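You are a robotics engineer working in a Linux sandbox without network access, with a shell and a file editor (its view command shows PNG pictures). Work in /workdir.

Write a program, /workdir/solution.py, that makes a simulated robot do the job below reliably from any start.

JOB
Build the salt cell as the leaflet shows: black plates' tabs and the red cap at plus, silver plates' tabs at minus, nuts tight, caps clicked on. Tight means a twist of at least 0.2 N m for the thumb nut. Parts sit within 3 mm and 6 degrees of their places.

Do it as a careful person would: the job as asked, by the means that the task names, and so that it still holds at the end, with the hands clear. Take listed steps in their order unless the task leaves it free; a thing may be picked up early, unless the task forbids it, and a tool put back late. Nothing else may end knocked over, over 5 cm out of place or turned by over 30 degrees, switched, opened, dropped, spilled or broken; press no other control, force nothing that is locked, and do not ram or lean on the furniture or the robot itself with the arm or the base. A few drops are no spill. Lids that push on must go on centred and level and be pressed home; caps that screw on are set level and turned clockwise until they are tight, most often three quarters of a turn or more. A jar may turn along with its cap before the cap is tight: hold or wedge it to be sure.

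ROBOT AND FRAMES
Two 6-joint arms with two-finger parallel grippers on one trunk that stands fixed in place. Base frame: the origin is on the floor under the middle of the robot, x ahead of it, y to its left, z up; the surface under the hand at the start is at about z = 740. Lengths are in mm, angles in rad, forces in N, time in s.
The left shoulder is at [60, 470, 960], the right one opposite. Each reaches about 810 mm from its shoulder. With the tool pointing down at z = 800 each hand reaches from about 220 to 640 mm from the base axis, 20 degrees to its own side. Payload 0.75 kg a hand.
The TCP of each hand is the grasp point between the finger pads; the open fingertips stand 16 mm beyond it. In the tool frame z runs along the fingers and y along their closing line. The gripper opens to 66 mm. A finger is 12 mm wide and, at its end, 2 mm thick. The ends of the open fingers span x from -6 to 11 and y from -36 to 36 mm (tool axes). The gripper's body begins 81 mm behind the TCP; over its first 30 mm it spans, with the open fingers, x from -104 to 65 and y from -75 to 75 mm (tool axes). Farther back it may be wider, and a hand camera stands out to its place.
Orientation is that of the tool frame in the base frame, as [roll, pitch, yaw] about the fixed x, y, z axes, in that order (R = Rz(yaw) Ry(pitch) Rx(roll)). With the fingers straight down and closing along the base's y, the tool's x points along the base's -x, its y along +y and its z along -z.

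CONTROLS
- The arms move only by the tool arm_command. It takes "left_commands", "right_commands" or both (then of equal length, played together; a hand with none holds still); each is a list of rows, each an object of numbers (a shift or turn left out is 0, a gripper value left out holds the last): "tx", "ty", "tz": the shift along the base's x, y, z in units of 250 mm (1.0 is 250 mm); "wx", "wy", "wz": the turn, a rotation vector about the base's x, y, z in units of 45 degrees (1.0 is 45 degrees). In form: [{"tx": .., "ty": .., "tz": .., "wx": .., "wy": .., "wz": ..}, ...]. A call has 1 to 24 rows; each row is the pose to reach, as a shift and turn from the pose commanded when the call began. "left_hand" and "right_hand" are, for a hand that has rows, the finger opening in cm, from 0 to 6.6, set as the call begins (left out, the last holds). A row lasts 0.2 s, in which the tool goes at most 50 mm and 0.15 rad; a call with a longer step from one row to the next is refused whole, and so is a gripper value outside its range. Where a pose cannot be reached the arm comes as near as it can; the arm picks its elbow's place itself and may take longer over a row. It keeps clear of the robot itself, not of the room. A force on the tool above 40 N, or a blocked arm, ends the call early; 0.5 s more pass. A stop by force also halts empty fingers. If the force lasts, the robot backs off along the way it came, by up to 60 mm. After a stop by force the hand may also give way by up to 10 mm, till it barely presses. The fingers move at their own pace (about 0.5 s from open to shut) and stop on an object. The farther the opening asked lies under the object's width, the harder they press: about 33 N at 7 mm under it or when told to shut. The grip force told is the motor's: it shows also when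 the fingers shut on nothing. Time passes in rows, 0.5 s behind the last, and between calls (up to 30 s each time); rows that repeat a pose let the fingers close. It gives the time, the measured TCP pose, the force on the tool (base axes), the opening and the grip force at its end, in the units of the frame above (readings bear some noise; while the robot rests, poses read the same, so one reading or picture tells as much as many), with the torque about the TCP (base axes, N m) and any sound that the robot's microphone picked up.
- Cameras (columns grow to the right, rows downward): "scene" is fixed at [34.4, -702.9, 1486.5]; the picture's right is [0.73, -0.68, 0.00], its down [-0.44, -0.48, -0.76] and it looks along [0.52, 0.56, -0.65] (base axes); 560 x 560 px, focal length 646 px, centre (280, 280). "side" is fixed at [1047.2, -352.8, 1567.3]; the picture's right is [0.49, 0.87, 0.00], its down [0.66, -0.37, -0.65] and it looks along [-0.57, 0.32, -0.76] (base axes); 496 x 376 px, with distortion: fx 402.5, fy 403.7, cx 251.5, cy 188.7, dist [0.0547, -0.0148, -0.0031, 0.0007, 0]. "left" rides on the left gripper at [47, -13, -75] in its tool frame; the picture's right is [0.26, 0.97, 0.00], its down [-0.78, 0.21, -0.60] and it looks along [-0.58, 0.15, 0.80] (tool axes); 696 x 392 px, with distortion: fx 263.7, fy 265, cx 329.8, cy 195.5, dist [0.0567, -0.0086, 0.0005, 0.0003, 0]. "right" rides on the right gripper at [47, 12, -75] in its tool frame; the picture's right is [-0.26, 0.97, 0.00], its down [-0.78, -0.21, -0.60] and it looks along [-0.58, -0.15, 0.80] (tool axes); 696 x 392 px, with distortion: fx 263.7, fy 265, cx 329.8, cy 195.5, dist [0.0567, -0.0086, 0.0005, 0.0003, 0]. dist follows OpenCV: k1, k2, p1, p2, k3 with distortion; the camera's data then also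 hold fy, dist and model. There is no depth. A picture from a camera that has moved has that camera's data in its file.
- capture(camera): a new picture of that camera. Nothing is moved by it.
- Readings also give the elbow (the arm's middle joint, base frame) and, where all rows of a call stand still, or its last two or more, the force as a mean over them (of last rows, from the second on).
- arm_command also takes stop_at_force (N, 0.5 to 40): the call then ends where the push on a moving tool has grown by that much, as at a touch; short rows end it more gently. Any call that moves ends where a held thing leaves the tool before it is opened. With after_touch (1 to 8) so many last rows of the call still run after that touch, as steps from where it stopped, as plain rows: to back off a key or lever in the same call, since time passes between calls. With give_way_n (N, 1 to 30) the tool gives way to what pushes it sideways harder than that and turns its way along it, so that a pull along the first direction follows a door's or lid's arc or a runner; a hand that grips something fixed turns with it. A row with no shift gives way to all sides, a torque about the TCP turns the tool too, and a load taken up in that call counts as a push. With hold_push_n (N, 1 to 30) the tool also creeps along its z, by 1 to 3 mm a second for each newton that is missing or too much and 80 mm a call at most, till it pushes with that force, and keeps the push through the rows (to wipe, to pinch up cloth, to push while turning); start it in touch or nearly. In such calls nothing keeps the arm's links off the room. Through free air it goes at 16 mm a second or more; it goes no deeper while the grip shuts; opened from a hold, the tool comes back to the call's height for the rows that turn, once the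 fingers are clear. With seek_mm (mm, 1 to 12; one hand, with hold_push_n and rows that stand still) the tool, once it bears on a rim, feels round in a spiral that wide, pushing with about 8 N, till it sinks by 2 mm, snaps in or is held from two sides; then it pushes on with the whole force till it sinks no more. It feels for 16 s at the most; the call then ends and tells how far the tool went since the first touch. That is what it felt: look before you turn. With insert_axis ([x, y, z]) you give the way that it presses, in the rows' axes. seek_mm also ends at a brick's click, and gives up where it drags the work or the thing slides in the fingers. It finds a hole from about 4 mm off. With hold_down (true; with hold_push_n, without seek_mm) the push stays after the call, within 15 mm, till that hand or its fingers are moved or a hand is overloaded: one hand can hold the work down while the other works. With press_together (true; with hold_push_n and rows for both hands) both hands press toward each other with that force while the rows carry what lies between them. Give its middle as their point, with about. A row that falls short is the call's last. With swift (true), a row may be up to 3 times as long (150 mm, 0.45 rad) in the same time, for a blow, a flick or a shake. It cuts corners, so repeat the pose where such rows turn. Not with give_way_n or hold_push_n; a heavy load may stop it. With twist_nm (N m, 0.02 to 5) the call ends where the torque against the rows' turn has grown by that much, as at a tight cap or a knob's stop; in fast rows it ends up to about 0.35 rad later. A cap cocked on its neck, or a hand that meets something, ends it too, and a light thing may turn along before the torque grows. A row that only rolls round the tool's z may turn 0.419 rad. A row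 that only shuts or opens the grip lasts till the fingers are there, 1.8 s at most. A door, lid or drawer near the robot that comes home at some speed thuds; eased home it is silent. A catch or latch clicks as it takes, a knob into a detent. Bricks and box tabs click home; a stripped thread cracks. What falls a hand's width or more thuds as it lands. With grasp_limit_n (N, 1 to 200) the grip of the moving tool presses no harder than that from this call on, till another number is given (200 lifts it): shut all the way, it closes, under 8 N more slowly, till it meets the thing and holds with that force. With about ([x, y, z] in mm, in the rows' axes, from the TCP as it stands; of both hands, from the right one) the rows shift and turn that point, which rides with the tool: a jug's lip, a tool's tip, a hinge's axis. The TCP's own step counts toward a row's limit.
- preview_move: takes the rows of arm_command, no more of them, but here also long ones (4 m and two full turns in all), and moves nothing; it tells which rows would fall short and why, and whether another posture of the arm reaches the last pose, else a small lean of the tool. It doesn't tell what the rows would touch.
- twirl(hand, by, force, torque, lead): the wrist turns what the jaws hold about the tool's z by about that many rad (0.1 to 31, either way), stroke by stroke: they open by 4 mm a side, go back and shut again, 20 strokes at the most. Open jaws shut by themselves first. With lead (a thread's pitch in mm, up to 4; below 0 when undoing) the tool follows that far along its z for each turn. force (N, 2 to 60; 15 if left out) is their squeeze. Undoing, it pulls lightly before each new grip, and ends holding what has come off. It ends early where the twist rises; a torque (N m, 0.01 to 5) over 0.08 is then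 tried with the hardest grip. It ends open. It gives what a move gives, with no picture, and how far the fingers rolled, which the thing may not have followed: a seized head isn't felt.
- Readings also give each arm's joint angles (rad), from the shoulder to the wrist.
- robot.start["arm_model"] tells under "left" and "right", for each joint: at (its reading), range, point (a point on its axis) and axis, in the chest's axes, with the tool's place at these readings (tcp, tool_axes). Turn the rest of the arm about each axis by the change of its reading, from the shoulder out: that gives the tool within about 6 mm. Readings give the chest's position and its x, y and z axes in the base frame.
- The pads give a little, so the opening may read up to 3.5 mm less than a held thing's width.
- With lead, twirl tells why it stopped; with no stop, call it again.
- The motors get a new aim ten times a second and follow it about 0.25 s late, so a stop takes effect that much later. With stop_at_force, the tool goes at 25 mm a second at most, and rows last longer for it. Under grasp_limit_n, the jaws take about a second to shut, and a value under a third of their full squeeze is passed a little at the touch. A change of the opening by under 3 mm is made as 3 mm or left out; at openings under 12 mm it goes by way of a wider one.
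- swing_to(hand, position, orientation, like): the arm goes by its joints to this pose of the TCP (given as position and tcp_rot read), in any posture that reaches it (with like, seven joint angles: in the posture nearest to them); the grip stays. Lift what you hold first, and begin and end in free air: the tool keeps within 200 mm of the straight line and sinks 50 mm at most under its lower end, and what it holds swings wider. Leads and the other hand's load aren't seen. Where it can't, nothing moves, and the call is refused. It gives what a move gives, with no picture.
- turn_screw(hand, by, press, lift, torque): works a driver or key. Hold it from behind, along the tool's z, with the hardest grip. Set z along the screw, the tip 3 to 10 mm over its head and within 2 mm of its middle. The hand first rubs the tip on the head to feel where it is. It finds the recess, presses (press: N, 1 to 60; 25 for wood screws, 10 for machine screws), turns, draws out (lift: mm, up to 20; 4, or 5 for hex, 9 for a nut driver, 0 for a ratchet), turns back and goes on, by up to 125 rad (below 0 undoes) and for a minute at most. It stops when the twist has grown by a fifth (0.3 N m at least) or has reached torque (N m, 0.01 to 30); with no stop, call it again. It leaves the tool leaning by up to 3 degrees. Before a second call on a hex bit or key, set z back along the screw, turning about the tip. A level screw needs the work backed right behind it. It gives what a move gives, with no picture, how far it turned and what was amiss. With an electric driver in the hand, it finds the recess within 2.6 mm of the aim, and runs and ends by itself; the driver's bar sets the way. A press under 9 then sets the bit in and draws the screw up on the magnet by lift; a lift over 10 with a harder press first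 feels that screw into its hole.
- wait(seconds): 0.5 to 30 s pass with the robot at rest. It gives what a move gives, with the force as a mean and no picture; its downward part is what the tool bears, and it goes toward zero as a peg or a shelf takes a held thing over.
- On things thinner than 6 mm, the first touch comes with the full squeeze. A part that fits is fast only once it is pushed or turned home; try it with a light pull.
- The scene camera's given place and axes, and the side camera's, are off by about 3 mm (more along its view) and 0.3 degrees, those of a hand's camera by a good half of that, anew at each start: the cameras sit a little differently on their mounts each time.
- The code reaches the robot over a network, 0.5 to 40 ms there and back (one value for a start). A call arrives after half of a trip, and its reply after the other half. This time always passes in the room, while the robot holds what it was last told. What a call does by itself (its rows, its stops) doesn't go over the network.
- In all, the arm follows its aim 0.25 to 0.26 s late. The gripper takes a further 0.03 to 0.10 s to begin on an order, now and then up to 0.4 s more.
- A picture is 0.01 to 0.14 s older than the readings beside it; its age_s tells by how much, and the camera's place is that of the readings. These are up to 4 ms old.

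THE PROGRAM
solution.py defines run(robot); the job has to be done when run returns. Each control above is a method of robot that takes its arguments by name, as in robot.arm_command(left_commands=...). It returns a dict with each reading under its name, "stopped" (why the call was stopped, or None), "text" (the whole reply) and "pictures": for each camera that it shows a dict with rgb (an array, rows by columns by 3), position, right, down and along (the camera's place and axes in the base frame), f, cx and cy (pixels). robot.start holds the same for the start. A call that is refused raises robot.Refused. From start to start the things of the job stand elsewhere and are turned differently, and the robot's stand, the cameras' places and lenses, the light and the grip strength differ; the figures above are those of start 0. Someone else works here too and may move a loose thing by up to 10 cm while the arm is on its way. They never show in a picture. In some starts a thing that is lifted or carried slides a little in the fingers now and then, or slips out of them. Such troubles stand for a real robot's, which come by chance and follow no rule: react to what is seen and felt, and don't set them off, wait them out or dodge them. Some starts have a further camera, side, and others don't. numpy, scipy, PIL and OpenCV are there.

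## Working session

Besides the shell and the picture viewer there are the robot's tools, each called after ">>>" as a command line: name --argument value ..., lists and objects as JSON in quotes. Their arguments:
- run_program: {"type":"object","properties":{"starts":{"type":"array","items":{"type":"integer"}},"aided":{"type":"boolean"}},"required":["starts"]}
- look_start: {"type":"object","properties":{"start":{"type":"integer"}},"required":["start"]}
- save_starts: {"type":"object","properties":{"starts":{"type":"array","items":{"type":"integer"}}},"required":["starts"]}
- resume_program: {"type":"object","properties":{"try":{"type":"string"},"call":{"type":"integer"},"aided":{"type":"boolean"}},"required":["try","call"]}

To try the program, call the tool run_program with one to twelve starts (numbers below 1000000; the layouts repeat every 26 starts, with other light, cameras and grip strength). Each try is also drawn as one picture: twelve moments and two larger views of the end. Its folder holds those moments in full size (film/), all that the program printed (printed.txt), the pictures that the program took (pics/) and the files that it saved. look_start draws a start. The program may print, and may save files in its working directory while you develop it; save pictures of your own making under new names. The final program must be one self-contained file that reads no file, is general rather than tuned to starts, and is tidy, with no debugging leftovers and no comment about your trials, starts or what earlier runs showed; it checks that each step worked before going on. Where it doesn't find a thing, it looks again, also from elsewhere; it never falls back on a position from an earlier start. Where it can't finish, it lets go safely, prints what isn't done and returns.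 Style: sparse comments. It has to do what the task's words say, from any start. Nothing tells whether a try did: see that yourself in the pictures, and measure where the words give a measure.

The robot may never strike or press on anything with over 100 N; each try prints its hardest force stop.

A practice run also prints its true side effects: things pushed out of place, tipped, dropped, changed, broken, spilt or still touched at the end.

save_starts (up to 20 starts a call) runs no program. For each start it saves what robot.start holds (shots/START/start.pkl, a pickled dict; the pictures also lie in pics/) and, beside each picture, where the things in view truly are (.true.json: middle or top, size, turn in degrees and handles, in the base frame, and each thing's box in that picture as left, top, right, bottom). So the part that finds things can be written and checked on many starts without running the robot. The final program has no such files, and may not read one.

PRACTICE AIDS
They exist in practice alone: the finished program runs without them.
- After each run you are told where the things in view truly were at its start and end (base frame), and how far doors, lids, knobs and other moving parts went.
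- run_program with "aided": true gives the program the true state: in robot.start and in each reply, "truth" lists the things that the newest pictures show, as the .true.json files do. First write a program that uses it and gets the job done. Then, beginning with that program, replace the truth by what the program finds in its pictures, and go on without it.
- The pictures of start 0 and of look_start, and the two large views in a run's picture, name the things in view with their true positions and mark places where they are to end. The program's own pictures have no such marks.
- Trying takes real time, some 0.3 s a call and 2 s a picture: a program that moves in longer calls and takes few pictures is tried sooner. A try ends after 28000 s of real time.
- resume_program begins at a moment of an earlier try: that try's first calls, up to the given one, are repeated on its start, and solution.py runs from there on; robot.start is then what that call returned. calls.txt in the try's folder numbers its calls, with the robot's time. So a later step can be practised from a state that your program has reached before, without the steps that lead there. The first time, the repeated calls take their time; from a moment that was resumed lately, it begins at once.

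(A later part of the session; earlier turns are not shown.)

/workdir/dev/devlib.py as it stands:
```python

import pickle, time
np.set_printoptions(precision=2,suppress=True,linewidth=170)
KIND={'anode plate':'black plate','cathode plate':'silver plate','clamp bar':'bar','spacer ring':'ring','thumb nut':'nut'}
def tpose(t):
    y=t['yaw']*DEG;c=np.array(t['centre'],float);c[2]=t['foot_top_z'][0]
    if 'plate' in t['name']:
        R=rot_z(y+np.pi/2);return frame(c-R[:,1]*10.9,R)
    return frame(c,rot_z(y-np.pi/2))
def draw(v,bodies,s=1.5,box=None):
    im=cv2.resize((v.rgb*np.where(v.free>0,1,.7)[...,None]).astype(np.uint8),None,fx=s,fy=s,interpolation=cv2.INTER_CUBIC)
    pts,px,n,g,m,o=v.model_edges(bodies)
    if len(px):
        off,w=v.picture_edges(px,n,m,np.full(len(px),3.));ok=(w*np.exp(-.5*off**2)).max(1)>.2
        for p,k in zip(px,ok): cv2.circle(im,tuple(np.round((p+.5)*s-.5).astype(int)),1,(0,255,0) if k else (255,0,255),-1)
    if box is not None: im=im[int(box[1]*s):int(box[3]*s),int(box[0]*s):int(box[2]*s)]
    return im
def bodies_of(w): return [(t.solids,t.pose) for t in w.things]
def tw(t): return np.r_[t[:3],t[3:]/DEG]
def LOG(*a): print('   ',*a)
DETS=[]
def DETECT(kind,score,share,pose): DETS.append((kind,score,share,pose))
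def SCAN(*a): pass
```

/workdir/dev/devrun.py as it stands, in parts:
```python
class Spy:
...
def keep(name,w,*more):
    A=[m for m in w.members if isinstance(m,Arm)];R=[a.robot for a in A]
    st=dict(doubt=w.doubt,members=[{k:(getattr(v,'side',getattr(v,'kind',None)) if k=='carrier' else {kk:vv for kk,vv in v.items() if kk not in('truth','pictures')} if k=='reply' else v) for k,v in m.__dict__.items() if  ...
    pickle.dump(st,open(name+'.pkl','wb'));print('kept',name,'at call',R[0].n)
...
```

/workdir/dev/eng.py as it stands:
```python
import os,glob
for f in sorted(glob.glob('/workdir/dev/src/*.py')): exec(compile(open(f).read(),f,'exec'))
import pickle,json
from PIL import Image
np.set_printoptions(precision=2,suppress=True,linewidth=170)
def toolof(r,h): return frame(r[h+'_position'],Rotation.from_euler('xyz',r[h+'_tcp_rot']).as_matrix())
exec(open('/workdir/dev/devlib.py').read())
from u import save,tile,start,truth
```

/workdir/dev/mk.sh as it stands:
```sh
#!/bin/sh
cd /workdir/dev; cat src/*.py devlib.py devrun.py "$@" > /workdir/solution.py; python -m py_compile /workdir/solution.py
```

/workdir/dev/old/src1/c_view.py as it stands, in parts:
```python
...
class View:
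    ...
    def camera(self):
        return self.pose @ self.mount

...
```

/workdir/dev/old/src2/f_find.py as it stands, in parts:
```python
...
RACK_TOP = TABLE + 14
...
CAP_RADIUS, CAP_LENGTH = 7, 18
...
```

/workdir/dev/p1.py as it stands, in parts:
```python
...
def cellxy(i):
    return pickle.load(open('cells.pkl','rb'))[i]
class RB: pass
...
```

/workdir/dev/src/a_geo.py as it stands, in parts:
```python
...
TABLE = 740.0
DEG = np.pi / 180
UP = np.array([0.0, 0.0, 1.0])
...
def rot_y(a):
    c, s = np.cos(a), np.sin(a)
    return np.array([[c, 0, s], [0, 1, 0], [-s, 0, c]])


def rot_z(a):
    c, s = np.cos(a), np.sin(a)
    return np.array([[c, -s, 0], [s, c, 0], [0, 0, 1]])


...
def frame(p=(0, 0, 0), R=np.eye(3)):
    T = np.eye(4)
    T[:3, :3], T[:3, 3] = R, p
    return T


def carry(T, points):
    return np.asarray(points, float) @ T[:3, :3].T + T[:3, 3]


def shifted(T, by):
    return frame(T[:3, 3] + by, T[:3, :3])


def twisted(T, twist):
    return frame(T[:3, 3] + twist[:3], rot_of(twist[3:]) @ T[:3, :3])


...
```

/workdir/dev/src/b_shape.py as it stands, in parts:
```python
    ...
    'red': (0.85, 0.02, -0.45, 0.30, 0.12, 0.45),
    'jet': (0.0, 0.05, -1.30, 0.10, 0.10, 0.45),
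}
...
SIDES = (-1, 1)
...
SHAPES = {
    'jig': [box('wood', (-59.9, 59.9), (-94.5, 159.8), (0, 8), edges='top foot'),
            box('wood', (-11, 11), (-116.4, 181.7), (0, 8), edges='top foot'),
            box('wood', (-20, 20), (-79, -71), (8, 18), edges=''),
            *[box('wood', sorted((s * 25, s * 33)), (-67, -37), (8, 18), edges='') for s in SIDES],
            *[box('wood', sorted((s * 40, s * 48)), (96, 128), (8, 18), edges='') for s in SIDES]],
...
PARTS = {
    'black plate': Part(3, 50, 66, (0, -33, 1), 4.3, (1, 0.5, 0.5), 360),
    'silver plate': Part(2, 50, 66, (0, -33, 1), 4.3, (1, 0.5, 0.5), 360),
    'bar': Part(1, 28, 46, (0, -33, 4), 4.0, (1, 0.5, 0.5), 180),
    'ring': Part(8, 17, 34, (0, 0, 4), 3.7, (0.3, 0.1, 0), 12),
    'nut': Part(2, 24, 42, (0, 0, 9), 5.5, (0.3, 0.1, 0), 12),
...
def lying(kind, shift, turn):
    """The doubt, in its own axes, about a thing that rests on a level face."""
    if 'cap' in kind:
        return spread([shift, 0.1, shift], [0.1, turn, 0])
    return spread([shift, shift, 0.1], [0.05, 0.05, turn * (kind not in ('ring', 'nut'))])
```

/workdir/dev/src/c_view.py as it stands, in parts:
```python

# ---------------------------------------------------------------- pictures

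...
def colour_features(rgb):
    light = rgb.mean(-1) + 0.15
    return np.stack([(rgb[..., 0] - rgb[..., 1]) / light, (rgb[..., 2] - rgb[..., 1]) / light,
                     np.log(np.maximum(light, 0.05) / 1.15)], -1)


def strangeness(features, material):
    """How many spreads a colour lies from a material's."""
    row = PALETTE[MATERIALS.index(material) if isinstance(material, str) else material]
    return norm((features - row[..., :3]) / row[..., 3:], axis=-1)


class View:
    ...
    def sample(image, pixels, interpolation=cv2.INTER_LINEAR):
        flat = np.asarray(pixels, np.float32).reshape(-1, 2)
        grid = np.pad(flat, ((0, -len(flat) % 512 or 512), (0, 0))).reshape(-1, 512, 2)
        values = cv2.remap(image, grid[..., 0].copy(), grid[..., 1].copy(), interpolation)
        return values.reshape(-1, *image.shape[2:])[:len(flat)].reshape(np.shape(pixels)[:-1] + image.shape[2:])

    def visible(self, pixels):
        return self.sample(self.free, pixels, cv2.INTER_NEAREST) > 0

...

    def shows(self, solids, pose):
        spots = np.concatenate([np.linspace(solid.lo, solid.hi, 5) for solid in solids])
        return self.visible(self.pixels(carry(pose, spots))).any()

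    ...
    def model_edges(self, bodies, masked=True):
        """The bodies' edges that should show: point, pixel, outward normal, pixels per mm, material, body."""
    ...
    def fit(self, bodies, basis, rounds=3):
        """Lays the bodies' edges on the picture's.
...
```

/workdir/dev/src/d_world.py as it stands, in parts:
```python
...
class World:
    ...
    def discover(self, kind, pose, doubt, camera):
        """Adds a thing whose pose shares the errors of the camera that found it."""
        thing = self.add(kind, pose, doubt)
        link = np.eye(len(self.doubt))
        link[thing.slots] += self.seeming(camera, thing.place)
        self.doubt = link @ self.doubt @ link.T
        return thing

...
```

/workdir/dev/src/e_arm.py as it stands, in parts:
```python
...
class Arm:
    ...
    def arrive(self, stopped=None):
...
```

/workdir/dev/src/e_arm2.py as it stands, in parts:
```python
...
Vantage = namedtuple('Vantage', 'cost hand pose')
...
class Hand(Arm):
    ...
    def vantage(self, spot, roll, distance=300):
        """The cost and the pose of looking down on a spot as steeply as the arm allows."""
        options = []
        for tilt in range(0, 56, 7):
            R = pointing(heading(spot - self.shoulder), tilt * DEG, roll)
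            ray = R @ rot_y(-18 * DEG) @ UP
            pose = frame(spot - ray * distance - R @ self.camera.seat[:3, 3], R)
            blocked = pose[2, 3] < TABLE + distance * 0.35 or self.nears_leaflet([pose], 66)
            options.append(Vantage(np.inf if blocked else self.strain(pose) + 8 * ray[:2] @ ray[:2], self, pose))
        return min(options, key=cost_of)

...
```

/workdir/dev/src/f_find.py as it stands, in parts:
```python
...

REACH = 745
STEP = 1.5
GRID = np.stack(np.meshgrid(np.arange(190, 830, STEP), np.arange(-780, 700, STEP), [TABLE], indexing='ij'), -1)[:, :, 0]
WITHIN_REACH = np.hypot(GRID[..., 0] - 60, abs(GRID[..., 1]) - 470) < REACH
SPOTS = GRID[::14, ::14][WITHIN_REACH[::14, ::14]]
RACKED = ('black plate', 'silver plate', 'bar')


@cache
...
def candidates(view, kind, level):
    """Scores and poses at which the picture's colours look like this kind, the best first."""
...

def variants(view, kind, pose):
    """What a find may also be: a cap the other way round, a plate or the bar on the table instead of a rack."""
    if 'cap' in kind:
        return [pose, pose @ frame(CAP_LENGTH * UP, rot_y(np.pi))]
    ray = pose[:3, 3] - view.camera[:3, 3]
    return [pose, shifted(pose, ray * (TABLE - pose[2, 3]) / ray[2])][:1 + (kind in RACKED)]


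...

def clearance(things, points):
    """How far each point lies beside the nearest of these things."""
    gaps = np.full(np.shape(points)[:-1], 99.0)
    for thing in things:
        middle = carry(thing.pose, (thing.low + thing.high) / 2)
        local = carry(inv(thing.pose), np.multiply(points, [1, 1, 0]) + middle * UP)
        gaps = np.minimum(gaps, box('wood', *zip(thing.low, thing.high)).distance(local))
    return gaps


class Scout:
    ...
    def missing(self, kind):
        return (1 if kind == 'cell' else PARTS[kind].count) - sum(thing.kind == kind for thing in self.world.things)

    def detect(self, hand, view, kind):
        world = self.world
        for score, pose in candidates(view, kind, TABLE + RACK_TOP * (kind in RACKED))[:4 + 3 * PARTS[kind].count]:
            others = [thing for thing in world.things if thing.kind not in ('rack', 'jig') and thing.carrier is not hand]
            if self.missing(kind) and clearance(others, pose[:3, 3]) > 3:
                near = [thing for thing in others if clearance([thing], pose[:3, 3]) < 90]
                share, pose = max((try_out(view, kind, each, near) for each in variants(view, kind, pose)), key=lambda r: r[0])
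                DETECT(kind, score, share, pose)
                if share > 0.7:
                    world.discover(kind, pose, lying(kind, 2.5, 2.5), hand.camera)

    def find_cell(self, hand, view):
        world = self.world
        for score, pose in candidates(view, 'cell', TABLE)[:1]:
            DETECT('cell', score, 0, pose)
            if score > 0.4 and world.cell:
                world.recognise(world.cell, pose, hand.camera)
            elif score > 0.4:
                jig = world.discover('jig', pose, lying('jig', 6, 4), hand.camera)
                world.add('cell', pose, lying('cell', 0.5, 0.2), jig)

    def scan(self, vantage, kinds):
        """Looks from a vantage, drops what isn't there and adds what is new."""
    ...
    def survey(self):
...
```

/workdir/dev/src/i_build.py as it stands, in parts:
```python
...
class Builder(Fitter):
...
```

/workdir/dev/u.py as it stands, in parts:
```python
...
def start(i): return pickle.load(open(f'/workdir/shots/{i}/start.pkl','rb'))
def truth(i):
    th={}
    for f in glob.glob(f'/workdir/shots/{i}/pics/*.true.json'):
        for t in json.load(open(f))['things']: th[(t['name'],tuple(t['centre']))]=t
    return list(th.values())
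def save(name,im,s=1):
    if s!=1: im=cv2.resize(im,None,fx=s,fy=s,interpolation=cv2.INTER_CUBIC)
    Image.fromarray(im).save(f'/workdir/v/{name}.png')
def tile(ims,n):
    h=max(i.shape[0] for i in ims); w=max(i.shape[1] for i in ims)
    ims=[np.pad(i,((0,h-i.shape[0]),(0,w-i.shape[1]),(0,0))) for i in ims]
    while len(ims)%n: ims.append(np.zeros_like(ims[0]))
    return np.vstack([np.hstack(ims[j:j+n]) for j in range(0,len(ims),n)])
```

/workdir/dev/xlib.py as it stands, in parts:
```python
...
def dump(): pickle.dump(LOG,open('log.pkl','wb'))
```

```bash
cd /workdir/dev; cat > rp.py <<'EOF'
# replay recorded survey views with the things at their true places: gives calibrated views
from eng import *
import eng,sys,time
CELLS=pickle.load(open('cells.pkl','rb'))
class RB: pass
def load(path):
    REC,DETS,things,st=pickle.load(open(path+'/rec.pkl','rb'));i=int(path.split('start')[-1])%26
    return i,REC,DETS,things,st
def replay(path,kinds=None):
    i,REC,DETS,things,st=load(path);rb=RB();rb.start=st;b=Builder(rb);b.engage=lambda h:None;views=[]
    for r in REC:
        h=next(h for h in b.hands if h.side==r['side'])
        def travel(*a,h=h,r=r):
            h.joints=lambda reply:r['q'];h.arrive()
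        h.travel=travel;rb.capture=lambda camera:{'pictures':{camera:r['pic']}}
        cap=h.capture;h.capture=lambda:views.append(cap()) or views[-1]
        n=sum(x['side']==r['side'] for x in REC[:len(views)])
        b.scan(Vantage(0,h,None),['cell']*(n<4)+(list(PARTS) if kinds is None else kinds));del h.capture
    return i,b,views,REC
EOF
cat > s3.py <<'EOF'
exec(open('rp.py').read())
for path in sys.argv[1:]:
    i,REC,DETS,things,st=load(path);tr=[(KIND[t['name']],tpose(t)) for t in truth(i)]
    for k,s,sh,p in DETS:
        d=min([norm(p[:2,3]-q[:2,3]) for kk,q in tr if kk==k] or [999])
        if d<12 or sh>.55 or k=='cell': print('%-13s sc %.2f sh %.2f'%(k,s,sh),p[:3,3].round(),'TRUE' if d<12 else '')
EOF
python s3.py /workdir/runs/026_start0 | head -120
```

```text
cell          sc 0.67 sh 0.00 [ 559. -117.  740.] 
cell          sc 0.45 sh 0.00 [546. -27. 740.] 
silver plate  sc 0.73 sh 0.93 [ 584. -273.  754.] TRUE
silver plate  sc 0.46 sh 0.69 [ 597. -352.  754.] TRUE
silver plate  sc 0.35 sh 0.57 [ 630. -306.  754.] 
ring          sc 0.48 sh 1.00 [458. 150. 740.] TRUE
ring          sc 0.33 sh 1.00 [652. -49. 740.] TRUE
black cap     sc 0.33 sh 0.55 [ 515. -197.  748.] 
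black cap     sc 0.26 sh 0.60 [ 570. -196.  748.] 
black cap     sc 0.22 sh 0.68 [ 618. -168.  748.] 
black cap     sc 0.21 sh 0.64 [ 569. -215.  748.] 
cell          sc 0.58 sh 0.00 [550. -94. 740.] 
silver plate  sc 0.49 sh 0.78 [ 607. -370.  740.] 
ring          sc 0.83 sh 1.00 [ 369. -319.  740.] TRUE
ring          sc 0.66 sh 0.98 [ 367. -388.  740.] TRUE
nut           sc 0.42 sh 0.93 [ 450. -192.  740.] TRUE
nut           sc 0.33 sh 1.00 [ 429. -112.  740.] TRUE
black cap     sc 0.36 sh 0.77 [ 517. -199.  748.] 
cell          sc 0.56 sh 0.00 [ 552. -102.  740.] 
silver plate  sc 0.47 sh 0.68 [ 549. -322.  754.] 
ring          sc 0.52 sh 1.00 [ 474. -295.  740.] TRUE
red cap       sc 0.50 sh 0.99 [433.   0. 748.] 
cell          sc 0.50 sh 0.00 [547. -94. 740.] 
black plate   sc 0.65 sh 0.57 [616. 128. 754.] 
cell          sc 0.60 sh 0.00 [554. -94. 740.] 
cell          sc 0.63 sh 0.00 [552. -98. 740.] 
ring          sc 1.12 sh 1.00 [444. 305. 740.] TRUE
ring          sc 0.14 sh 0.21 [566. 424. 740.] TRUE
black plate   sc 0.65 sh 0.98 [626. 206. 754.] TRUE
black plate   sc 0.64 sh 1.00 [650. 283. 754.] TRUE
black plate   sc 0.27 sh 0.72 [599. 256. 754.] 
ring          sc 0.81 sh 1.00 [563. 435. 740.] TRUE
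silver plate  sc 0.68 sh 0.78 [ 593. -357.  754.] TRUE
bar           sc 0.45 sh 0.68 [ 614. -443.  740.] 
ring          sc 0.41 sh 1.00 [327. -64. 740.] TRUE
bar           sc 0.49 sh 0.57 [ 580. -429.  740.] 
bar           sc 0.49 sh 0.61 [ 591. -428.  740.] 
bar           sc 0.66 sh 0.83 [ 619. -436.  754.] 
```

```bash
cd /workdir/dev; cat > s4.py <<'EOF'
exec(open('rp.py').read())
i,REC,DETS,things,st=load(sys.argv[1]);ims=[np.asarray(REC[int(k)]['pic']['rgb']).copy() for k in sys.argv[2:]]
save('a',tile(ims,2))
EOF
python s4.py /workdir/runs/026_start0 1 2 3 4 5 6 7 8
```

```text
(no output)
```

View /workdir/v/a.png

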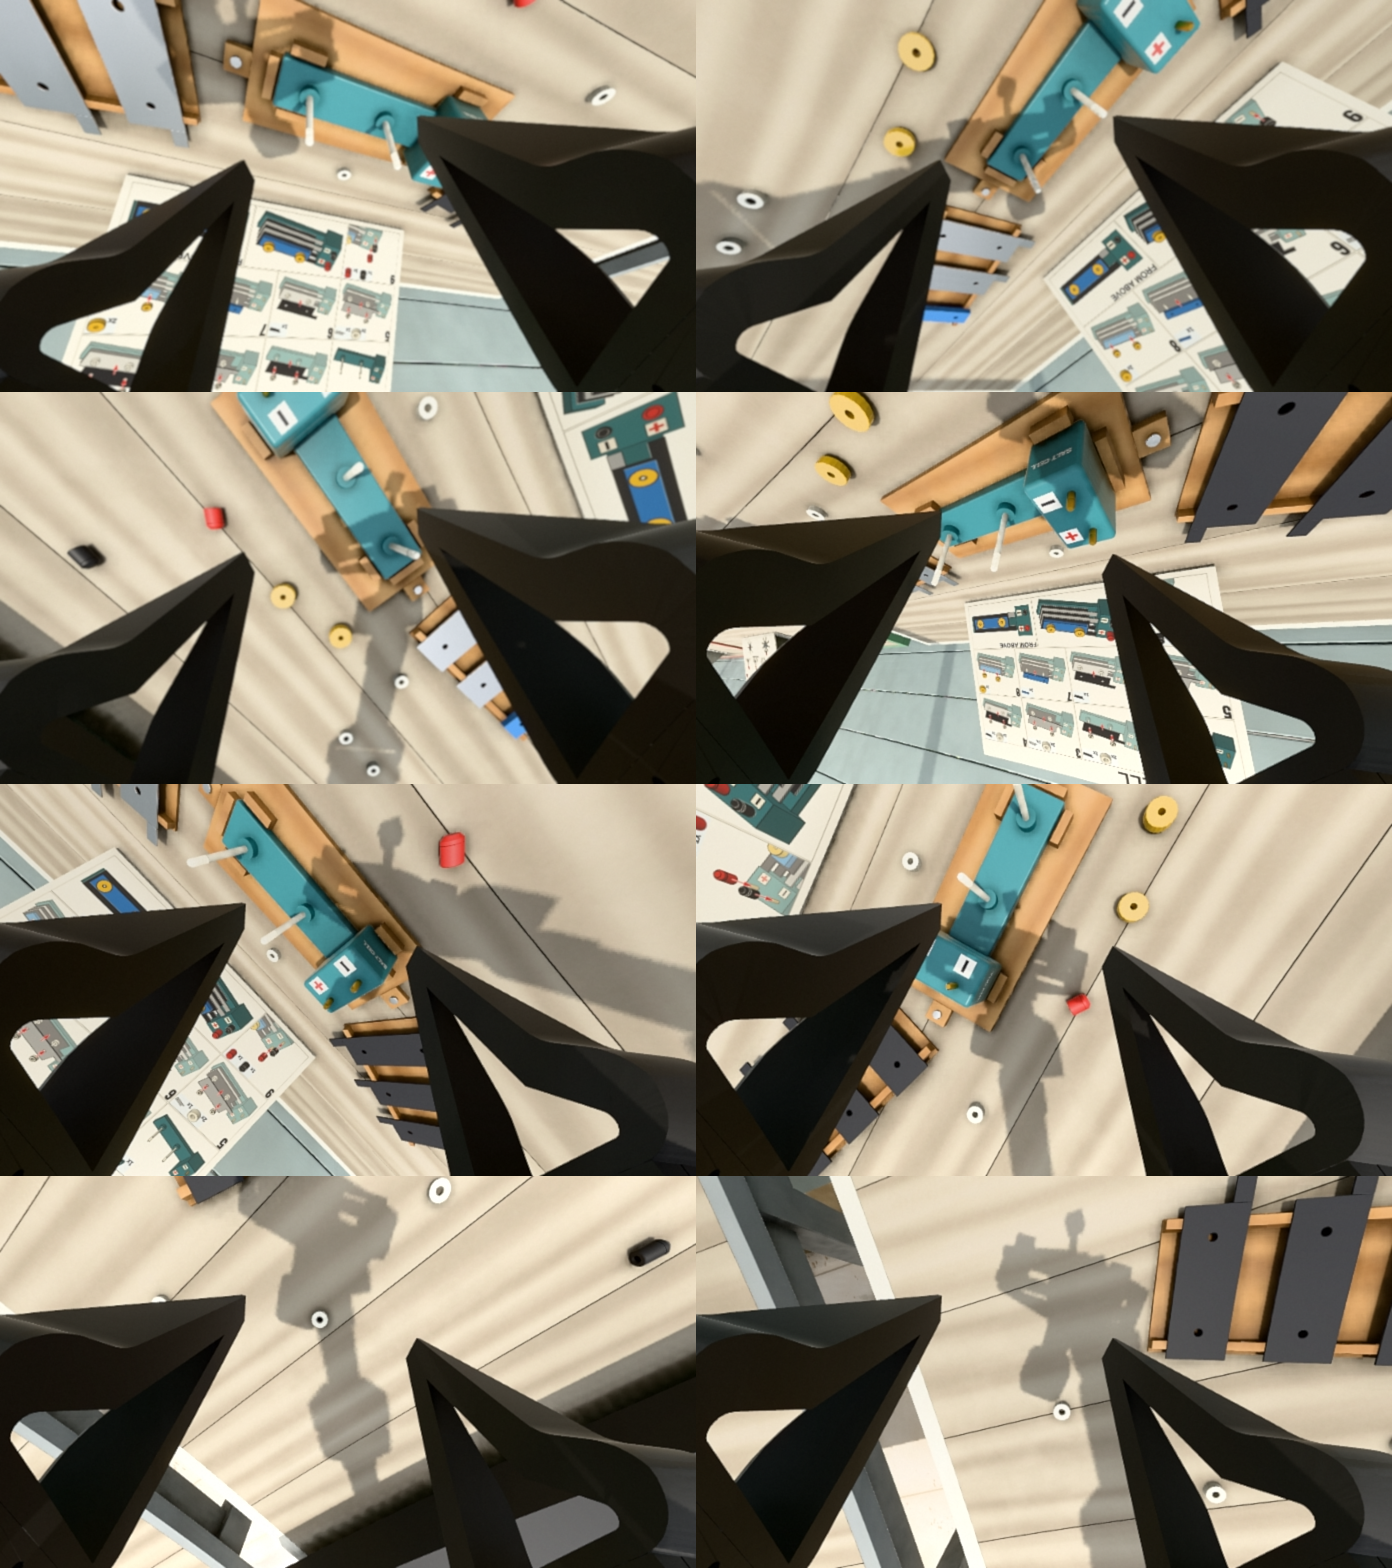

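```bash
cd /workdir/dev; python - <<'EOF'
p='src/f_find.py';s=open(p).read()
old=s[s.index("def variants("):s.index("def clearance(")]
new='''def settled(view, kind, pose):
    """A plate or the bar is sought at a rack's height. With no wood beside it, it lies on the table."""
    beside = [(side * (SHAPES[kind][0].hi[0] + gap), y, -4) for side in SIDES for gap in (4, 9) for y in range(-40, 41, 10)]
    if kind not in RACKED or view.oddness(carry(pose, beside), 'wood') < 2.5:
        return pose
    ray = pose[:3, 3] - view.camera[:3, 3]
    return shifted(pose, ray * (TABLE - pose[2, 3]) / ray[2])


def try_out(view, kind, pose, others):
    """Fits one thing alone, both ways round. Gives the share of its edges that are found, and its pose."""
    flip = frame(CAP_LENGTH * UP, rot_y(np.pi)) if 'cap' in kind else frame(R=rot_z(np.pi))
    results = []
    for pose in (pose, pose @ flip)[:1 + (PARTS[kind].symmetry == 360 or 'cap' in kind)]:
        basis = np.zeros((len(others) + 2, 6, 6))
        basis[1] = np.kron(np.eye(2), pose[:3, :3]) @ np.sqrt(lying(kind, 2, 4))
        unknowns, _, sought, found = view.fit([(SHAPES[kind], pose), *[(o.solids, o.pose) for o in others]], basis)
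        whole = len(view.model_edges([(SHAPES[kind], pose)], masked=False)[0])
        results.append(Find(found[0] / max(sought[0], 0.85 * whole, 12), twisted(pose, basis[1] @ unknowns)))
    return max(results, key=lambda find: find.share)


'''
s=s.replace(old,new)
s=s.replace("RACKED = ('black plate', 'silver plate', 'bar')\n","RACKED = ('black plate', 'silver plate', 'bar')\nFind = namedtuple('Find', 'share pose')\n")
old=s[s.index("    def detect("):s.index("    def find_cell(")]
new='''    def detect(self, hand, view, kind):
        world, main = self.world, SHAPES[kind][0]
        for score, pose in candidates(view, kind, TABLE + RACK_TOP * (kind in RACKED))[:4 + 2 * PARTS[kind].count]:
            others = [thing for thing in world.things if thing.kind not in ('rack', 'jig') and thing.carrier is not hand]
            odd = view.oddness(carry(pose, np.linspace(main.lo, main.hi, 22)[3:-3]), main.material)
            if self.missing(kind) and clearance(others, pose[:3, 3]) > main.hi[0] - 4 and odd < ODD:
                near = [thing for thing in others if clearance([thing], pose[:3, 3]) < 90]
                share, pose = try_out(view, kind, settled(view, kind, pose), near)
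                DETECT(kind, score, share, pose, odd)
                if share > 0.8:
                    world.discover(kind, pose, lying(kind, 2.5, 2.5), hand.camera)
                elif share > 0.4 and score > 0.3:
                    self.interest += 4 * (norm(SPOTS - pose[:3, 3], axis=1) < 45)

'''
s=s.replace(old,new).replace("REACH = 745\n","REACH = 745\nODD = 9\n")
open(p,'w').write(s)
p='src/c_view.py';s=open(p).read()
s=s.replace('''    def shows(self''','''    def oddness(self, points, material):
        """How many spreads the colour at a good third of these points lies from a material's."""
        pixels = self.pixels(points)
        odd = strangeness(colour_features(self.sample(self.image, pixels)), material)[self.visible(pixels)]
        return np.percentile(odd, 35) if len(odd) else np.inf

    def shows(self''')
open(p,'w').write(s)
p='src/e_arm2.py';s=open(p).read()
s=s.replace("rot_y(-18 * DEG)","rot_y(-20 * DEG)")
open(p,'w').write(s)
p='devlib.py';s=open(p).read()
s=s.replace("def DETECT(kind,score,share,pose): DETS.append((kind,score,share,pose))","def DETECT(kind,score,share,pose,odd=0): DETS.append((kind,score,share,pose,odd))")
open(p,'w').write(s)
EOF
cat > s3.py <<'EOF'
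exec(open('rp.py').read())
for path in sys.argv[1:]:
    DETS.clear();i,b,views,REC=replay(path);tr=[(KIND[t['name']],tpose(t)) for t in truth(i)]
    for k,s,sh,p,odd in DETS:
        d=min([norm(p[:2,3]-q[:2,3]) for kk,q in tr if kk==k] or [999])
        if d<14 or sh>.6 or k=='cell': print('%-13s sc %.2f sh %.2f odd %.1f'%(k,s,sh,odd),p[:3,3].round(),'TRUE' if d<14 else '')
    print([(k,b.missing(k)) for k in PARTS if b.missing(k)])
EOF
python s3.py /workdir/runs/026_start0 /workdir/runs/026_start8
```

```text
cell          sc 0.67 sh 0.00 odd 0.0 [ 559. -117.  740.] 
silver plate  sc 0.51 sh 0.54 odd 0.4 [ 587. -275.  754.] TRUE
ring          sc 0.76 sh 1.00 odd 1.4 [ 478. -299.  740.] TRUE
ring          sc 0.64 sh 1.00 odd 0.6 [453. 146. 740.] TRUE
ring          sc 0.46 sh 1.00 odd 0.7 [650. -49. 740.] TRUE
nut           sc 0.33 sh 0.99 odd 1.4 [ 451. -196.  740.] TRUE
nut           sc 0.26 sh 0.92 odd 1.6 [ 428. -117.  740.] TRUE
cell          sc 0.45 sh 0.00 odd 0.0 [546. -27. 740.] 
silver plate  sc 0.72 sh 0.88 odd 0.4 [ 584. -273.  754.] TRUE
silver plate  sc 0.46 sh 0.65 odd 0.4 [ 597. -353.  754.] TRUE
black cap     sc 0.26 sh 0.60 odd 1.9 [ 570. -196.  748.] 
black cap     sc 0.22 sh 0.69 odd 2.0 [ 619. -169.  748.] 
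cell          sc 0.58 sh 0.00 odd 0.0 [550. -94. 740.] 
silver plate  sc 0.49 sh 0.73 odd 0.6 [ 595. -354.  754.] TRUE
ring          sc 0.86 sh 1.00 odd 1.2 [ 369. -319.  740.] TRUE
ring          sc 0.67 sh 0.96 odd 1.2 [ 367. -388.  740.] TRUE
black cap     sc 0.36 sh 0.73 odd 1.7 [ 517. -199.  748.] 
cell          sc 0.55 sh 0.00 odd 0.0 [ 552. -102.  740.] 
red cap       sc 0.51 sh 0.99 odd 0.5 [433.   0. 748.] 
black cap     sc 0.39 sh 0.86 odd 0.8 [307.  43. 748.] 
cell          sc 0.50 sh 0.00 odd 0.0 [547. -94. 740.] 
black plate   sc 0.65 sh 0.67 odd 0.3 [615. 128. 754.] 
cell          sc 0.60 sh 0.00 odd 0.0 [554. -94. 740.] 
cell          sc 0.63 sh 0.00 odd 0.0 [552. -98. 740.] 
cell          sc 0.11 sh 0.00 odd 0.0 [412. 524. 740.] 
ring          sc 1.11 sh 1.00 odd 1.2 [444. 305. 740.] TRUE
ring          sc 0.14 sh 0.21 odd 2.0 [566. 424. 740.] TRUE
black plate   sc 0.65 sh 0.98 odd 0.3 [626. 206. 754.] TRUE
black plate   sc 0.64 sh 1.00 odd 0.4 [650. 283. 754.] TRUE
ring          sc 0.82 sh 1.00 odd 0.6 [563. 435. 740.] TRUE
silver plate  sc 0.69 sh 0.73 odd 0.3 [ 593. -358.  754.] TRUE
bar           sc 0.44 sh 0.63 odd 0.8 [ 604. -438.  754.] TRUE
silver plate  sc 0.46 sh 0.67 odd 0.8 [ 592. -359.  754.] TRUE
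ring          sc 0.40 sh 1.00 odd 0.6 [325. -65. 740.] TRUE
black plate   sc 0.60 sh 0.98 odd 0.4 [602. 129. 754.] TRUE
silver plate  sc 0.68 sh 0.36 odd 0.3 [ 583. -360.  754.] TRUE
bar           sc 0.66 sh 0.83 odd 0.3 [ 619. -436.  754.] 
[('silver plate', 1)]
cell          sc 0.57 sh 0.00 odd 0.0 [ 547. -102.  740.] 
silver plate  sc 0.78 sh 0.83 odd 0.4 [ 572. -291.  754.] TRUE
ring          sc 0.88 sh 1.00 odd 0.6 [469. -71. 740.] TRUE
ring          sc 0.75 sh 0.96 odd 0.6 [362. -21. 740.] TRUE
nut           sc 0.49 sh 1.00 odd 0.4 [390.  22. 740.] TRUE
nut           sc 0.20 sh 0.63 odd 1.8 [502.  15. 740.] 
red cap       sc 0.46 sh 0.96 odd 0.9 [364. 124. 748.] 
black cap     sc 0.33 sh 0.63 odd 1.6 [ 418. -121.  748.] 
cell          sc 0.52 sh 0.00 odd 0.0 [ 554. -102.  740.] 
cell          sc 0.59 sh 0.00 odd 0.0 [ 553. -102.  740.] 
silver plate  sc 0.30 sh 0.65 odd 0.4 [ 568. -372.  754.] TRUE
ring          sc 0.77 sh 1.00 odd 0.6 [ 358. -353.  740.] TRUE
ring          sc 0.67 sh 1.00 odd 1.2 [ 400. -200.  740.] TRUE
nut           sc 0.51 sh 0.84 odd 0.4 [ 433. -266.  740.] TRUE
black cap     sc 0.32 sh 0.84 odd 1.7 [ 431. -126.  748.] 
cell          sc 0.59 sh 0.00 odd 0.0 [ 550. -106.  740.] 
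silver plate  sc 0.32 sh 0.48 odd 0.5 [ 566. -373.  754.] TRUE
cell          sc 0.49 sh 0.00 odd 0.0 [544. -93. 740.] 
black plate   sc 0.56 sh 0.91 odd 1.0 [618. 150. 754.] TRUE
cell          sc 0.57 sh 0.00 odd 0.0 [ 547. -102.  740.] 
black plate   sc 0.34 sh 0.73 odd 1.0 [635. 228. 754.] TRUE
cell          sc 0.66 sh 0.00 odd 0.0 [ 548. -100.  740.] 
cell          sc 0.12 sh 0.00 odd 0.0 [500. 214. 740.] 
ring          sc 0.95 sh 1.00 odd 0.4 [446. 279. 740.] TRUE
ring          sc 0.80 sh 1.00 odd 0.7 [394. 217. 740.] TRUE
black plate   sc 0.50 sh 0.95 odd 0.8 [651. 303. 754.] TRUE
black plate   sc 0.50 sh 0.24 odd 0.9 [629. 235. 754.] TRUE
bar           sc 0.85 sh 1.00 odd 0.6 [ 565. -457.  754.] TRUE
ring          sc 0.79 sh 1.00 odd 0.7 [ 401. -416.  740.] TRUE
silver plate  sc 0.67 sh 1.00 odd 1.1 [ 564. -376.  754.] TRUE
ring          sc 0.79 sh 1.00 odd 0.8 [461. 366. 740.] TRUE
black plate   sc 0.50 sh 1.00 odd 1.1 [637. 225. 754.] TRUE
[]
```

```bash
cd /workdir/dev; sed -i "s/ODD = 9/ODD = 2.3/; s/max(sought\[0\], 0.85 \* whole, 12)/max(sought[0], 0.95 * whole, 12)/; s/if share > 0.8:/if share > 0.85:/" src/f_find.py; sed -i "s/'jet': (0.0, 0.05, -1.30, 0.10, 0.10, 0.45)/'jet': (0.0, 0.05, -1.35, 0.10, 0.10, 0.33)/" src/b_shape.py
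cat > x12.py <<'EOF'
REC=[]
def SCAN(b,hand,view,fitted):
    REC.append(dict(side=hand.side,q=hand.q,pic=b.robot.pic,opening=hand.opening,truth=b.robot.truth,ndet=len(DETS),fitted=fitted))
def run(robot):
    rb=Spy(robot);b=Builder(rb)
    try: b.survey()
    except Trouble as e: print('TROUBLE',e)
    pickle.dump((REC,DETS,[(t.kind,t.pose) for t in b.world.things],{k:v for k,v in rb.start.items()}),open('rec.pkl','wb'))
    keep('cal',b.world)
    print(''.join(r['side'][0] if r['fitted'] else r['side'][0].upper() for r in REC),'cpu %.0f'%time.process_time())
EOF
sh mk.sh x12.py
```

```text
(no output)
```

>>> run_program --starts '[1,4,7,14,16,22]' --aided true

```text
start 1: the program crashed; ended at 77 s after 28 calls; force stops 0; side effects: none; picture: runs/027_start1/film.png
truly, at the start (base frame, mm): anode plate middle [610.0, 369.0, 755.0], turned -150.0 degrees; spacer ring middle [467.0, 43.0, 744.0], turned -86.0 degrees; spacer ring middle [433.0, -441.0, 744.0], turned -8.0 degrees; cathode plate middle [631.0, -220.0, 755.0], turned 180.0 degrees; spacer ring middle [354.0, 89.0, 744.0], turned -83.0 degrees; spacer ring middle [383.0, -47.0, 744.0], turned 24.0 degrees; anode plate middle [650.0, 299.0, 755.0], turned -150.0 degrees; spacer ring middle [357.0, 202.0, 744.0], turned 12.0 degrees; spacer ring middle [505.0, -369.0, 744.0], turned -164.0 degrees; cathode plate middle [631.0, -300.0, 755.0], turned 180.0 degrees; spacer ring middle [487.0, 206.0, 744.0], turned -178.0 degrees; spacer ring middle [460.0, -124.0, 744.0], turned -111.0 degrees; anode plate middle [691.0, 230.0, 755.0], turned -150.0 degrees; clamp bar middle [620.0, -380.0, 758.0], turned 0.0 degrees; thumb nut middle [385.0, -1.0, 747.0], turned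 -56.0 degrees; thumb nut middle [435.0, -35.0, 747.0], turned 47.0 degrees
truly, at the end (base frame, mm): anode plate middle [610.0, 369.0, 755.0], turned -150.0 degrees; spacer ring middle [467.0, 43.0, 744.0], turned -86.0 degrees; spacer ring middle [433.0, -441.0, 744.0], turned -8.0 degrees; cathode plate middle [631.0, -220.0, 755.0], turned 180.0 degrees; spacer ring middle [354.0, 89.0, 744.0], turned -83.0 degrees; spacer ring middle [383.0, -47.0, 744.0], turned 24.0 degrees; anode plate middle [650.0, 299.0, 755.0], turned -150.0 degrees; spacer ring middle [357.0, 202.0, 744.0], turned 12.0 degrees; spacer ring middle [505.0, -369.0, 744.0], turned -164.0 degrees; cathode plate middle [631.0, -300.0, 755.0], turned 180.0 degrees; spacer ring middle [487.0, 206.0, 744.0], turned -178.0 degrees; spacer ring middle [460.0, -124.0, 744.0], turned -111.0 degrees; anode plate middle [691.0, 230.0, 755.0], turned -150.0 degrees; clamp bar middle [620.0, -380.0, 758.0], turned 0.0 degrees; thumb nut middle [385.0, -1.0, 747.0], turned -56.0 degrees; thumb nut middle [435.0, -35.0, 747.0], turned 47.0 degrees
Traceback (most recent call last):
  File "solution.py", line 1581, in run
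    keep('cal',b.world)
    ~~~~^^^^^^^^^^^^^^^
  File "solution.py", line 1558, in keep
    pickle.dump(st,open(name+'.pkl','wb'));print('kept',name,'at call',R[0].n)
    ~~~~~~~~~~~^^^^^^^^^^^^^^^^^^^^^^^^^^^
_pickle.PicklingError: Can't pickle <class '<run_path>.View'>: import of module '<run_path>' failed

start 4: the program crashed; ended at 75 s after 28 calls; force stops 0; side effects: none; picture: runs/027_start4/film.png
truly, at the start (base frame, mm): anode plate middle [627.0, 291.0, 755.0], turned 179.0 degrees; spacer ring middle [497.0, 37.0, 744.0], turned -76.0 degrees; spacer ring middle [698.0, -153.0, 744.0], turned 101.0 degrees; cathode plate middle [562.0, -351.0, 755.0], turned 166.0 degrees; spacer ring middle [421.0, 145.0, 744.0], turned -67.0 degrees; spacer ring middle [413.0, -198.0, 744.0], turned -134.0 degrees; anode plate middle [625.0, 211.0, 755.0], turned 179.0 degrees; spacer ring middle [364.0, 44.0, 744.0], turned -59.0 degrees; spacer ring middle [323.0, -435.0, 744.0], turned 77.0 degrees; cathode plate middle [542.0, -428.0, 755.0], turned 166.0 degrees; spacer ring middle [409.0, 203.0, 744.0], turned -42.0 degrees; spacer ring middle [371.0, -230.0, 744.0], turned 3.0 degrees; anode plate middle [624.0, 131.0, 755.0], turned 179.0 degrees; clamp bar middle [511.0, -503.0, 758.0], turned -14.0 degrees; thumb nut middle [439.0, -29.0, 747.0], turned -167.0 degrees; thumb nut middle [428.0, -129.0, 747.0], turned 9.0 degrees
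truly, at the end (base frame, mm): anode plate middle [627.0, 291.0, 755.0], turned 179.0 degrees; spacer ring middle [497.0, 37.0, 744.0], turned -76.0 degrees; spacer ring middle [698.0, -153.0, 744.0], turned 101.0 degrees; cathode plate middle [562.0, -351.0, 755.0], turned 166.0 degrees; spacer ring middle [421.0, 145.0, 744.0], turned -67.0 degrees; spacer ring middle [413.0, -198.0, 744.0], turned -134.0 degrees; anode plate middle [625.0, 211.0, 755.0], turned 179.0 degrees; spacer ring middle [364.0, 44.0, 744.0], turned -59.0 degrees; spacer ring middle [323.0, -435.0, 744.0], turned 77.0 degrees; cathode plate middle [542.0, -428.0, 755.0], turned 166.0 degrees; spacer ring middle [409.0, 203.0, 744.0], turned -42.0 degrees; spacer ring middle [371.0, -230.0, 744.0], turned 3.0 degrees; anode plate middle [624.0, 131.0, 755.0], turned 179.0 degrees; clamp bar middle [511.0, -503.0, 758.0], turned -14.0 degrees; thumb nut middle [439.0, -29.0, 747.0], turned -167.0 degrees; thumb nut middle [428.0, -129.0, 747.0], turned 9.0 degrees
Traceback (most recent call last):
  File "solution.py", line 1581, in run
    keep('cal',b.world)
    ~~~~^^^^^^^^^^^^^^^
  File "solution.py", line 1558, in keep
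    pickle.dump(st,open(name+'.pkl','wb'));print('kept',name,'at call',R[0].n)
    ~~~~~~~~~~~^^^^^^^^^^^^^^^^^^^^^^^^^^^
_pickle.PicklingError: Can't pickle <class '<run_path>.View'>: import of module '<run_path>' failed

start 7: the program crashed; ended at 87 s after 35 calls; force stops 0; side effects: none; picture: runs/027_start7/film.png
truly, at the start (base frame, mm): anode plate middle [590.0, 226.0, 755.0], turned -174.0 degrees; spacer ring middle [375.0, -15.0, 744.0], turned 43.0 degrees; spacer ring middle [580.0, -507.0, 744.0], turned 58.0 degrees; cathode plate middle [695.0, -354.0, 755.0], turned -169.0 degrees; spacer ring middle [477.0, 100.0, 744.0], turned 4.0 degrees; spacer ring middle [434.0, -501.0, 744.0], turned 39.0 degrees; anode plate middle [598.0, 147.0, 755.0], turned -174.0 degrees; spacer ring middle [379.0, 215.0, 744.0], turned 123.0 degrees; spacer ring middle [349.0, -106.0, 744.0], turned 163.0 degrees; cathode plate middle [711.0, -432.0, 755.0], turned -169.0 degrees; spacer ring middle [359.0, 90.0, 744.0], turned -49.0 degrees; spacer ring middle [440.0, -187.0, 744.0], turned -49.0 degrees; anode plate middle [607.0, 67.0, 755.0], turned -174.0 degrees; clamp bar middle [716.0, -513.0, 758.0], turned 11.0 degrees; thumb nut middle [343.0, -215.0, 747.0], turned -107.0 degrees; thumb nut middle [399.0, -336.0, 747.0], turned -29.0 degrees
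truly, at the end (base frame, mm): anode plate middle [590.0, 226.0, 755.0], turned -174.0 degrees; spacer ring middle [375.0, -15.0, 744.0], turned 43.0 degrees; spacer ring middle [580.0, -507.0, 744.0], turned 58.0 degrees; cathode plate middle [695.0, -354.0, 755.0], turned -169.0 degrees; spacer ring middle [477.0, 100.0, 744.0], turned 4.0 degrees; spacer ring middle [434.0, -501.0, 744.0], turned 39.0 degrees; anode plate middle [598.0, 147.0, 755.0], turned -174.0 degrees; spacer ring middle [379.0, 215.0, 744.0], turned 123.0 degrees; spacer ring middle [349.0, -106.0, 744.0], turned 163.0 degrees; cathode plate middle [711.0, -432.0, 755.0], turned -169.0 degrees; spacer ring middle [359.0, 90.0, 744.0], turned -49.0 degrees; spacer ring middle [440.0, -187.0, 744.0], turned -49.0 degrees; anode plate middle [607.0, 67.0, 755.0], turned -174.0 degrees; clamp bar middle [716.0, -513.0, 758.0], turned 11.0 degrees; thumb nut middle [343.0, -215.0, 747.0], turned -107.0 degrees; thumb nut middle [399.0, -336.0, 747.0], turned -29.0 degrees
Traceback (most recent call last):
  File "solution.py", line 1581, in run
    keep('cal',b.world)
    ~~~~^^^^^^^^^^^^^^^
  File "solution.py", line 1558, in keep
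    pickle.dump(st,open(name+'.pkl','wb'));print('kept',name,'at call',R[0].n)
    ~~~~~~~~~~~^^^^^^^^^^^^^^^^^^^^^^^^^^^
_pickle.PicklingError: Can't pickle <class '<run_path>.View'>: import of module '<run_path>' failed

start 14: the program crashed; ended at 89 s after 38 calls; force stops 0; side effects: none; picture: runs/027_start14/film.png
truly, at the start (base frame, mm): anode plate middle [580.0, 279.0, 755.0], turned 169.0 degrees; spacer ring middle [447.0, -299.0, 744.0], turned 156.0 degrees; spacer ring middle [520.0, -492.0, 744.0], turned -111.0 degrees; cathode plate middle [625.0, -322.0, 755.0], turned -177.0 degrees; spacer ring middle [373.0, 60.0, 744.0], turned 84.0 degrees; spacer ring middle [664.0, -83.0, 744.0], turned 55.0 degrees; anode plate middle [565.0, 200.0, 755.0], turned 169.0 degrees; spacer ring middle [397.0, 124.0, 744.0], turned 173.0 degrees; spacer ring middle [419.0, -479.0, 744.0], turned -68.0 degrees; cathode plate middle [629.0, -402.0, 755.0], turned -177.0 degrees; spacer ring middle [422.0, 169.0, 744.0], turned 91.0 degrees; spacer ring middle [412.0, -372.0, 744.0], turned 58.0 degrees; anode plate middle [550.0, 122.0, 755.0], turned 169.0 degrees; clamp bar middle [621.0, -482.0, 758.0], turned 3.0 degrees; thumb nut middle [439.0, -130.0, 747.0], turned -99.0 degrees; thumb nut middle [384.0, -48.0, 747.0], turned 136.0 degrees
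truly, at the end (base frame, mm): anode plate middle [580.0, 279.0, 755.0], turned 169.0 degrees; spacer ring middle [447.0, -299.0, 744.0], turned 156.0 degrees; spacer ring middle [520.0, -492.0, 744.0], turned -111.0 degrees; cathode plate middle [625.0, -322.0, 755.0], turned -177.0 degrees; spacer ring middle [373.0, 60.0, 744.0], turned 84.0 degrees; spacer ring middle [664.0, -83.0, 744.0], turned 55.0 degrees; anode plate middle [565.0, 200.0, 755.0], turned 169.0 degrees; spacer ring middle [397.0, 124.0, 744.0], turned 173.0 degrees; spacer ring middle [419.0, -479.0, 744.0], turned -68.0 degrees; cathode plate middle [629.0, -402.0, 755.0], turned -177.0 degrees; spacer ring middle [422.0, 169.0, 744.0], turned 91.0 degrees; spacer ring middle [412.0, -372.0, 744.0], turned 58.0 degrees; anode plate middle [550.0, 122.0, 755.0], turned 169.0 degrees; clamp bar middle [621.0, -482.0, 758.0], turned 3.0 degrees; thumb nut middle [439.0, -130.0, 747.0], turned -99.0 degrees; thumb nut middle [384.0, -48.0, 747.0], turned 136.0 degrees
   36 right hand out of reach, approached as far as the arm can row 8 (row 8: the arm would meet the robot's body; short by 10.0 mm and 0.052 rad)
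   37 right hand out of reach, approached as far as the arm can row 2 (row 2: the arm would meet the robot's body; short by 15.0 mm and 0.087 rad)
   38 right hand out of reach, approached as far as the arm can row 2 (row 2: the arm would meet the robot's body; short by 16.0 mm and 0.087 rad)
TROUBLE the arm is held up
Traceback (most recent call last):
  File "solution.py", line 1581, in run
    keep('cal',b.world)
    ~~~~^^^^^^^^^^^^^^^
  File "solution.py", line 1558, in keep
    pickle.dump(st,open(name+'.pkl','wb'));print('kept',name,'at call',R[0].n)
    ~~~~~~~~~~~^^^^^^^^^^^^^^^^^^^^^^^^^^^
_pickle.PicklingError: Can't pickle <class '<run_path>.View'>: import of module '<run_path>' failed

start 16: the program crashed; ended at 226 s after 86 calls; force stops 0; side effects: none; picture: runs/027_start16/film.png
truly, at the start (base frame, mm): anode plate middle [592.0, 325.0, 755.0], turned -170.0 degrees; spacer ring middle [257.0, 164.0, 744.0], turned -157.0 degrees; spacer ring middle [310.0, -337.0, 744.0], turned 31.0 degrees; cathode plate middle [581.0, -270.0, 755.0], turned 180.0 degrees; spacer ring middle [413.0, 173.0, 744.0], turned 8.0 degrees; spacer ring middle [673.0, -503.0, 744.0], turned 3.0 degrees; anode plate middle [606.0, 246.0, 755.0], turned -170.0 degrees; spacer ring middle [387.0, 38.0, 744.0], turned 173.0 degrees; spacer ring middle [350.0, -233.0, 744.0], turned 69.0 degrees; cathode plate middle [581.0, -350.0, 755.0], turned 180.0 degrees; spacer ring middle [451.0, 175.0, 744.0], turned 173.0 degrees; spacer ring middle [331.0, -49.0, 744.0], turned -103.0 degrees; anode plate middle [620.0, 168.0, 755.0], turned -170.0 degrees; clamp bar middle [570.0, -430.0, 758.0], turned 0.0 degrees; thumb nut middle [397.0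, -86.0, 747.0], turned 101.0 degrees; thumb nut middle [441.0, -252.0, 747.0], turned -111.0 degrees
truly, at the end (base frame, mm): anode plate middle [592.0, 325.0, 755.0], turned -170.0 degrees; spacer ring middle [257.0, 164.0, 744.0], turned -157.0 degrees; spacer ring middle [310.0, -337.0, 744.0], turned 31.0 degrees; cathode plate middle [581.0, -270.0, 755.0], turned 180.0 degrees; spacer ring middle [413.0, 173.0, 744.0], turned 8.0 degrees; spacer ring middle [673.0, -503.0, 744.0], turned 3.0 degrees; anode plate middle [606.0, 246.0, 755.0], turned -170.0 degrees; spacer ring middle [387.0, 38.0, 744.0], turned 173.0 degrees; spacer ring middle [350.0, -233.0, 744.0], turned 69.0 degrees; cathode plate middle [581.0, -350.0, 755.0], turned 180.0 degrees; spacer ring middle [451.0, 175.0, 744.0], turned 173.0 degrees; spacer ring middle [331.0, -49.0, 744.0], turned -103.0 degrees; anode plate middle [620.0, 168.0, 755.0], turned -170.0 degrees; clamp bar middle [570.0, -430.0, 758.0], turned 0.0 degrees; thumb nut middle [397.0, -86.0, 747.0], turned 101.0 degrees; thumb nut middle [441.0, -252.0, 747.0], turned -111.0 degrees
TROUBLE not found: black plate
Traceback (most recent call last):
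  File "solution.py", line 1581, in run
    keep('cal',b.world)
    ~~~~^^^^^^^^^^^^^^^
  File "solution.py", line 1558, in keep
    pickle.dump(st,open(name+'.pkl','wb'));print('kept',name,'at call',R[0].n)
    ~~~~~~~~~~~^^^^^^^^^^^^^^^^^^^^^^^^^^^
_pickle.PicklingError: Can't pickle <class '<run_path>.View'>: import of module '<run_path>' failed

start 22: the program crashed; ended at 75 s after 28 calls; force stops 0; side effects: none; picture: runs/027_start22/film.png
truly, at the start (base frame, mm): anode plate middle [560.0, 230.0, 755.0], turned -156.0 degrees; spacer ring middle [284.0, -250.0, 744.0], turned 119.0 degrees; spacer ring middle [635.0, -65.0, 744.0], turned 7.0 degrees; cathode plate middle [538.0, -368.0, 755.0], turned -159.0 degrees; spacer ring middle [311.0, -33.0, 744.0], turned 178.0 degrees; spacer ring middle [400.0, 28.0, 744.0], turned -67.0 degrees; anode plate middle [593.0, 157.0, 755.0], turned -156.0 degrees; spacer ring middle [304.0, 154.0, 744.0], turned 51.0 degrees; spacer ring middle [685.0, -198.0, 744.0], turned -131.0 degrees; cathode plate middle [567.0, -443.0, 755.0], turned -159.0 degrees; spacer ring middle [364.0, 239.0, 744.0], turned 70.0 degrees; spacer ring middle [413.0, -501.0, 744.0], turned 118.0 degrees; anode plate middle [625.0, 84.0, 755.0], turned -156.0 degrees; clamp bar middle [586.0, -521.0, 758.0], turned 21.0 degrees; thumb nut middle [407.0, -165.0, 747.0], turned -14.0 degrees; thumb nut middle [332.0, -217.0, 747.0], turned 27.0 degrees
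truly, at the end (base frame, mm): anode plate middle [560.0, 230.0, 755.0], turned -156.0 degrees; spacer ring middle [284.0, -250.0, 744.0], turned 119.0 degrees; spacer ring middle [635.0, -65.0, 744.0], turned 7.0 degrees; cathode plate middle [538.0, -368.0, 755.0], turned -159.0 degrees; spacer ring middle [311.0, -33.0, 744.0], turned 178.0 degrees; spacer ring middle [400.0, 28.0, 744.0], turned -67.0 degrees; anode plate middle [593.0, 157.0, 755.0], turned -156.0 degrees; spacer ring middle [304.0, 154.0, 744.0], turned 51.0 degrees; spacer ring middle [685.0, -198.0, 744.0], turned -131.0 degrees; cathode plate middle [567.0, -443.0, 755.0], turned -159.0 degrees; spacer ring middle [364.0, 239.0, 744.0], turned 70.0 degrees; spacer ring middle [413.0, -501.0, 744.0], turned 118.0 degrees; anode plate middle [625.0, 84.0, 755.0], turned -156.0 degrees; clamp bar middle [586.0, -521.0, 758.0], turned 21.0 degrees; thumb nut middle [407.0, -165.0, 747.0], turned -14.0 degrees; thumb nut middle [332.0, -217.0, 747.0], turned 27.0 degrees
Traceback (most recent call last):
  File "solution.py", line 1581, in run
    keep('cal',b.world)
    ~~~~^^^^^^^^^^^^^^^
  File "solution.py", line 1558, in keep
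    pickle.dump(st,open(name+'.pkl','wb'));print('kept',name,'at call',R[0].n)
    ~~~~~~~~~~~^^^^^^^^^^^^^^^^^^^^^^^^^^^
_pickle.PicklingError: Can't pickle <class '<run_path>.View'>: import of module '<run_path>' failed
```

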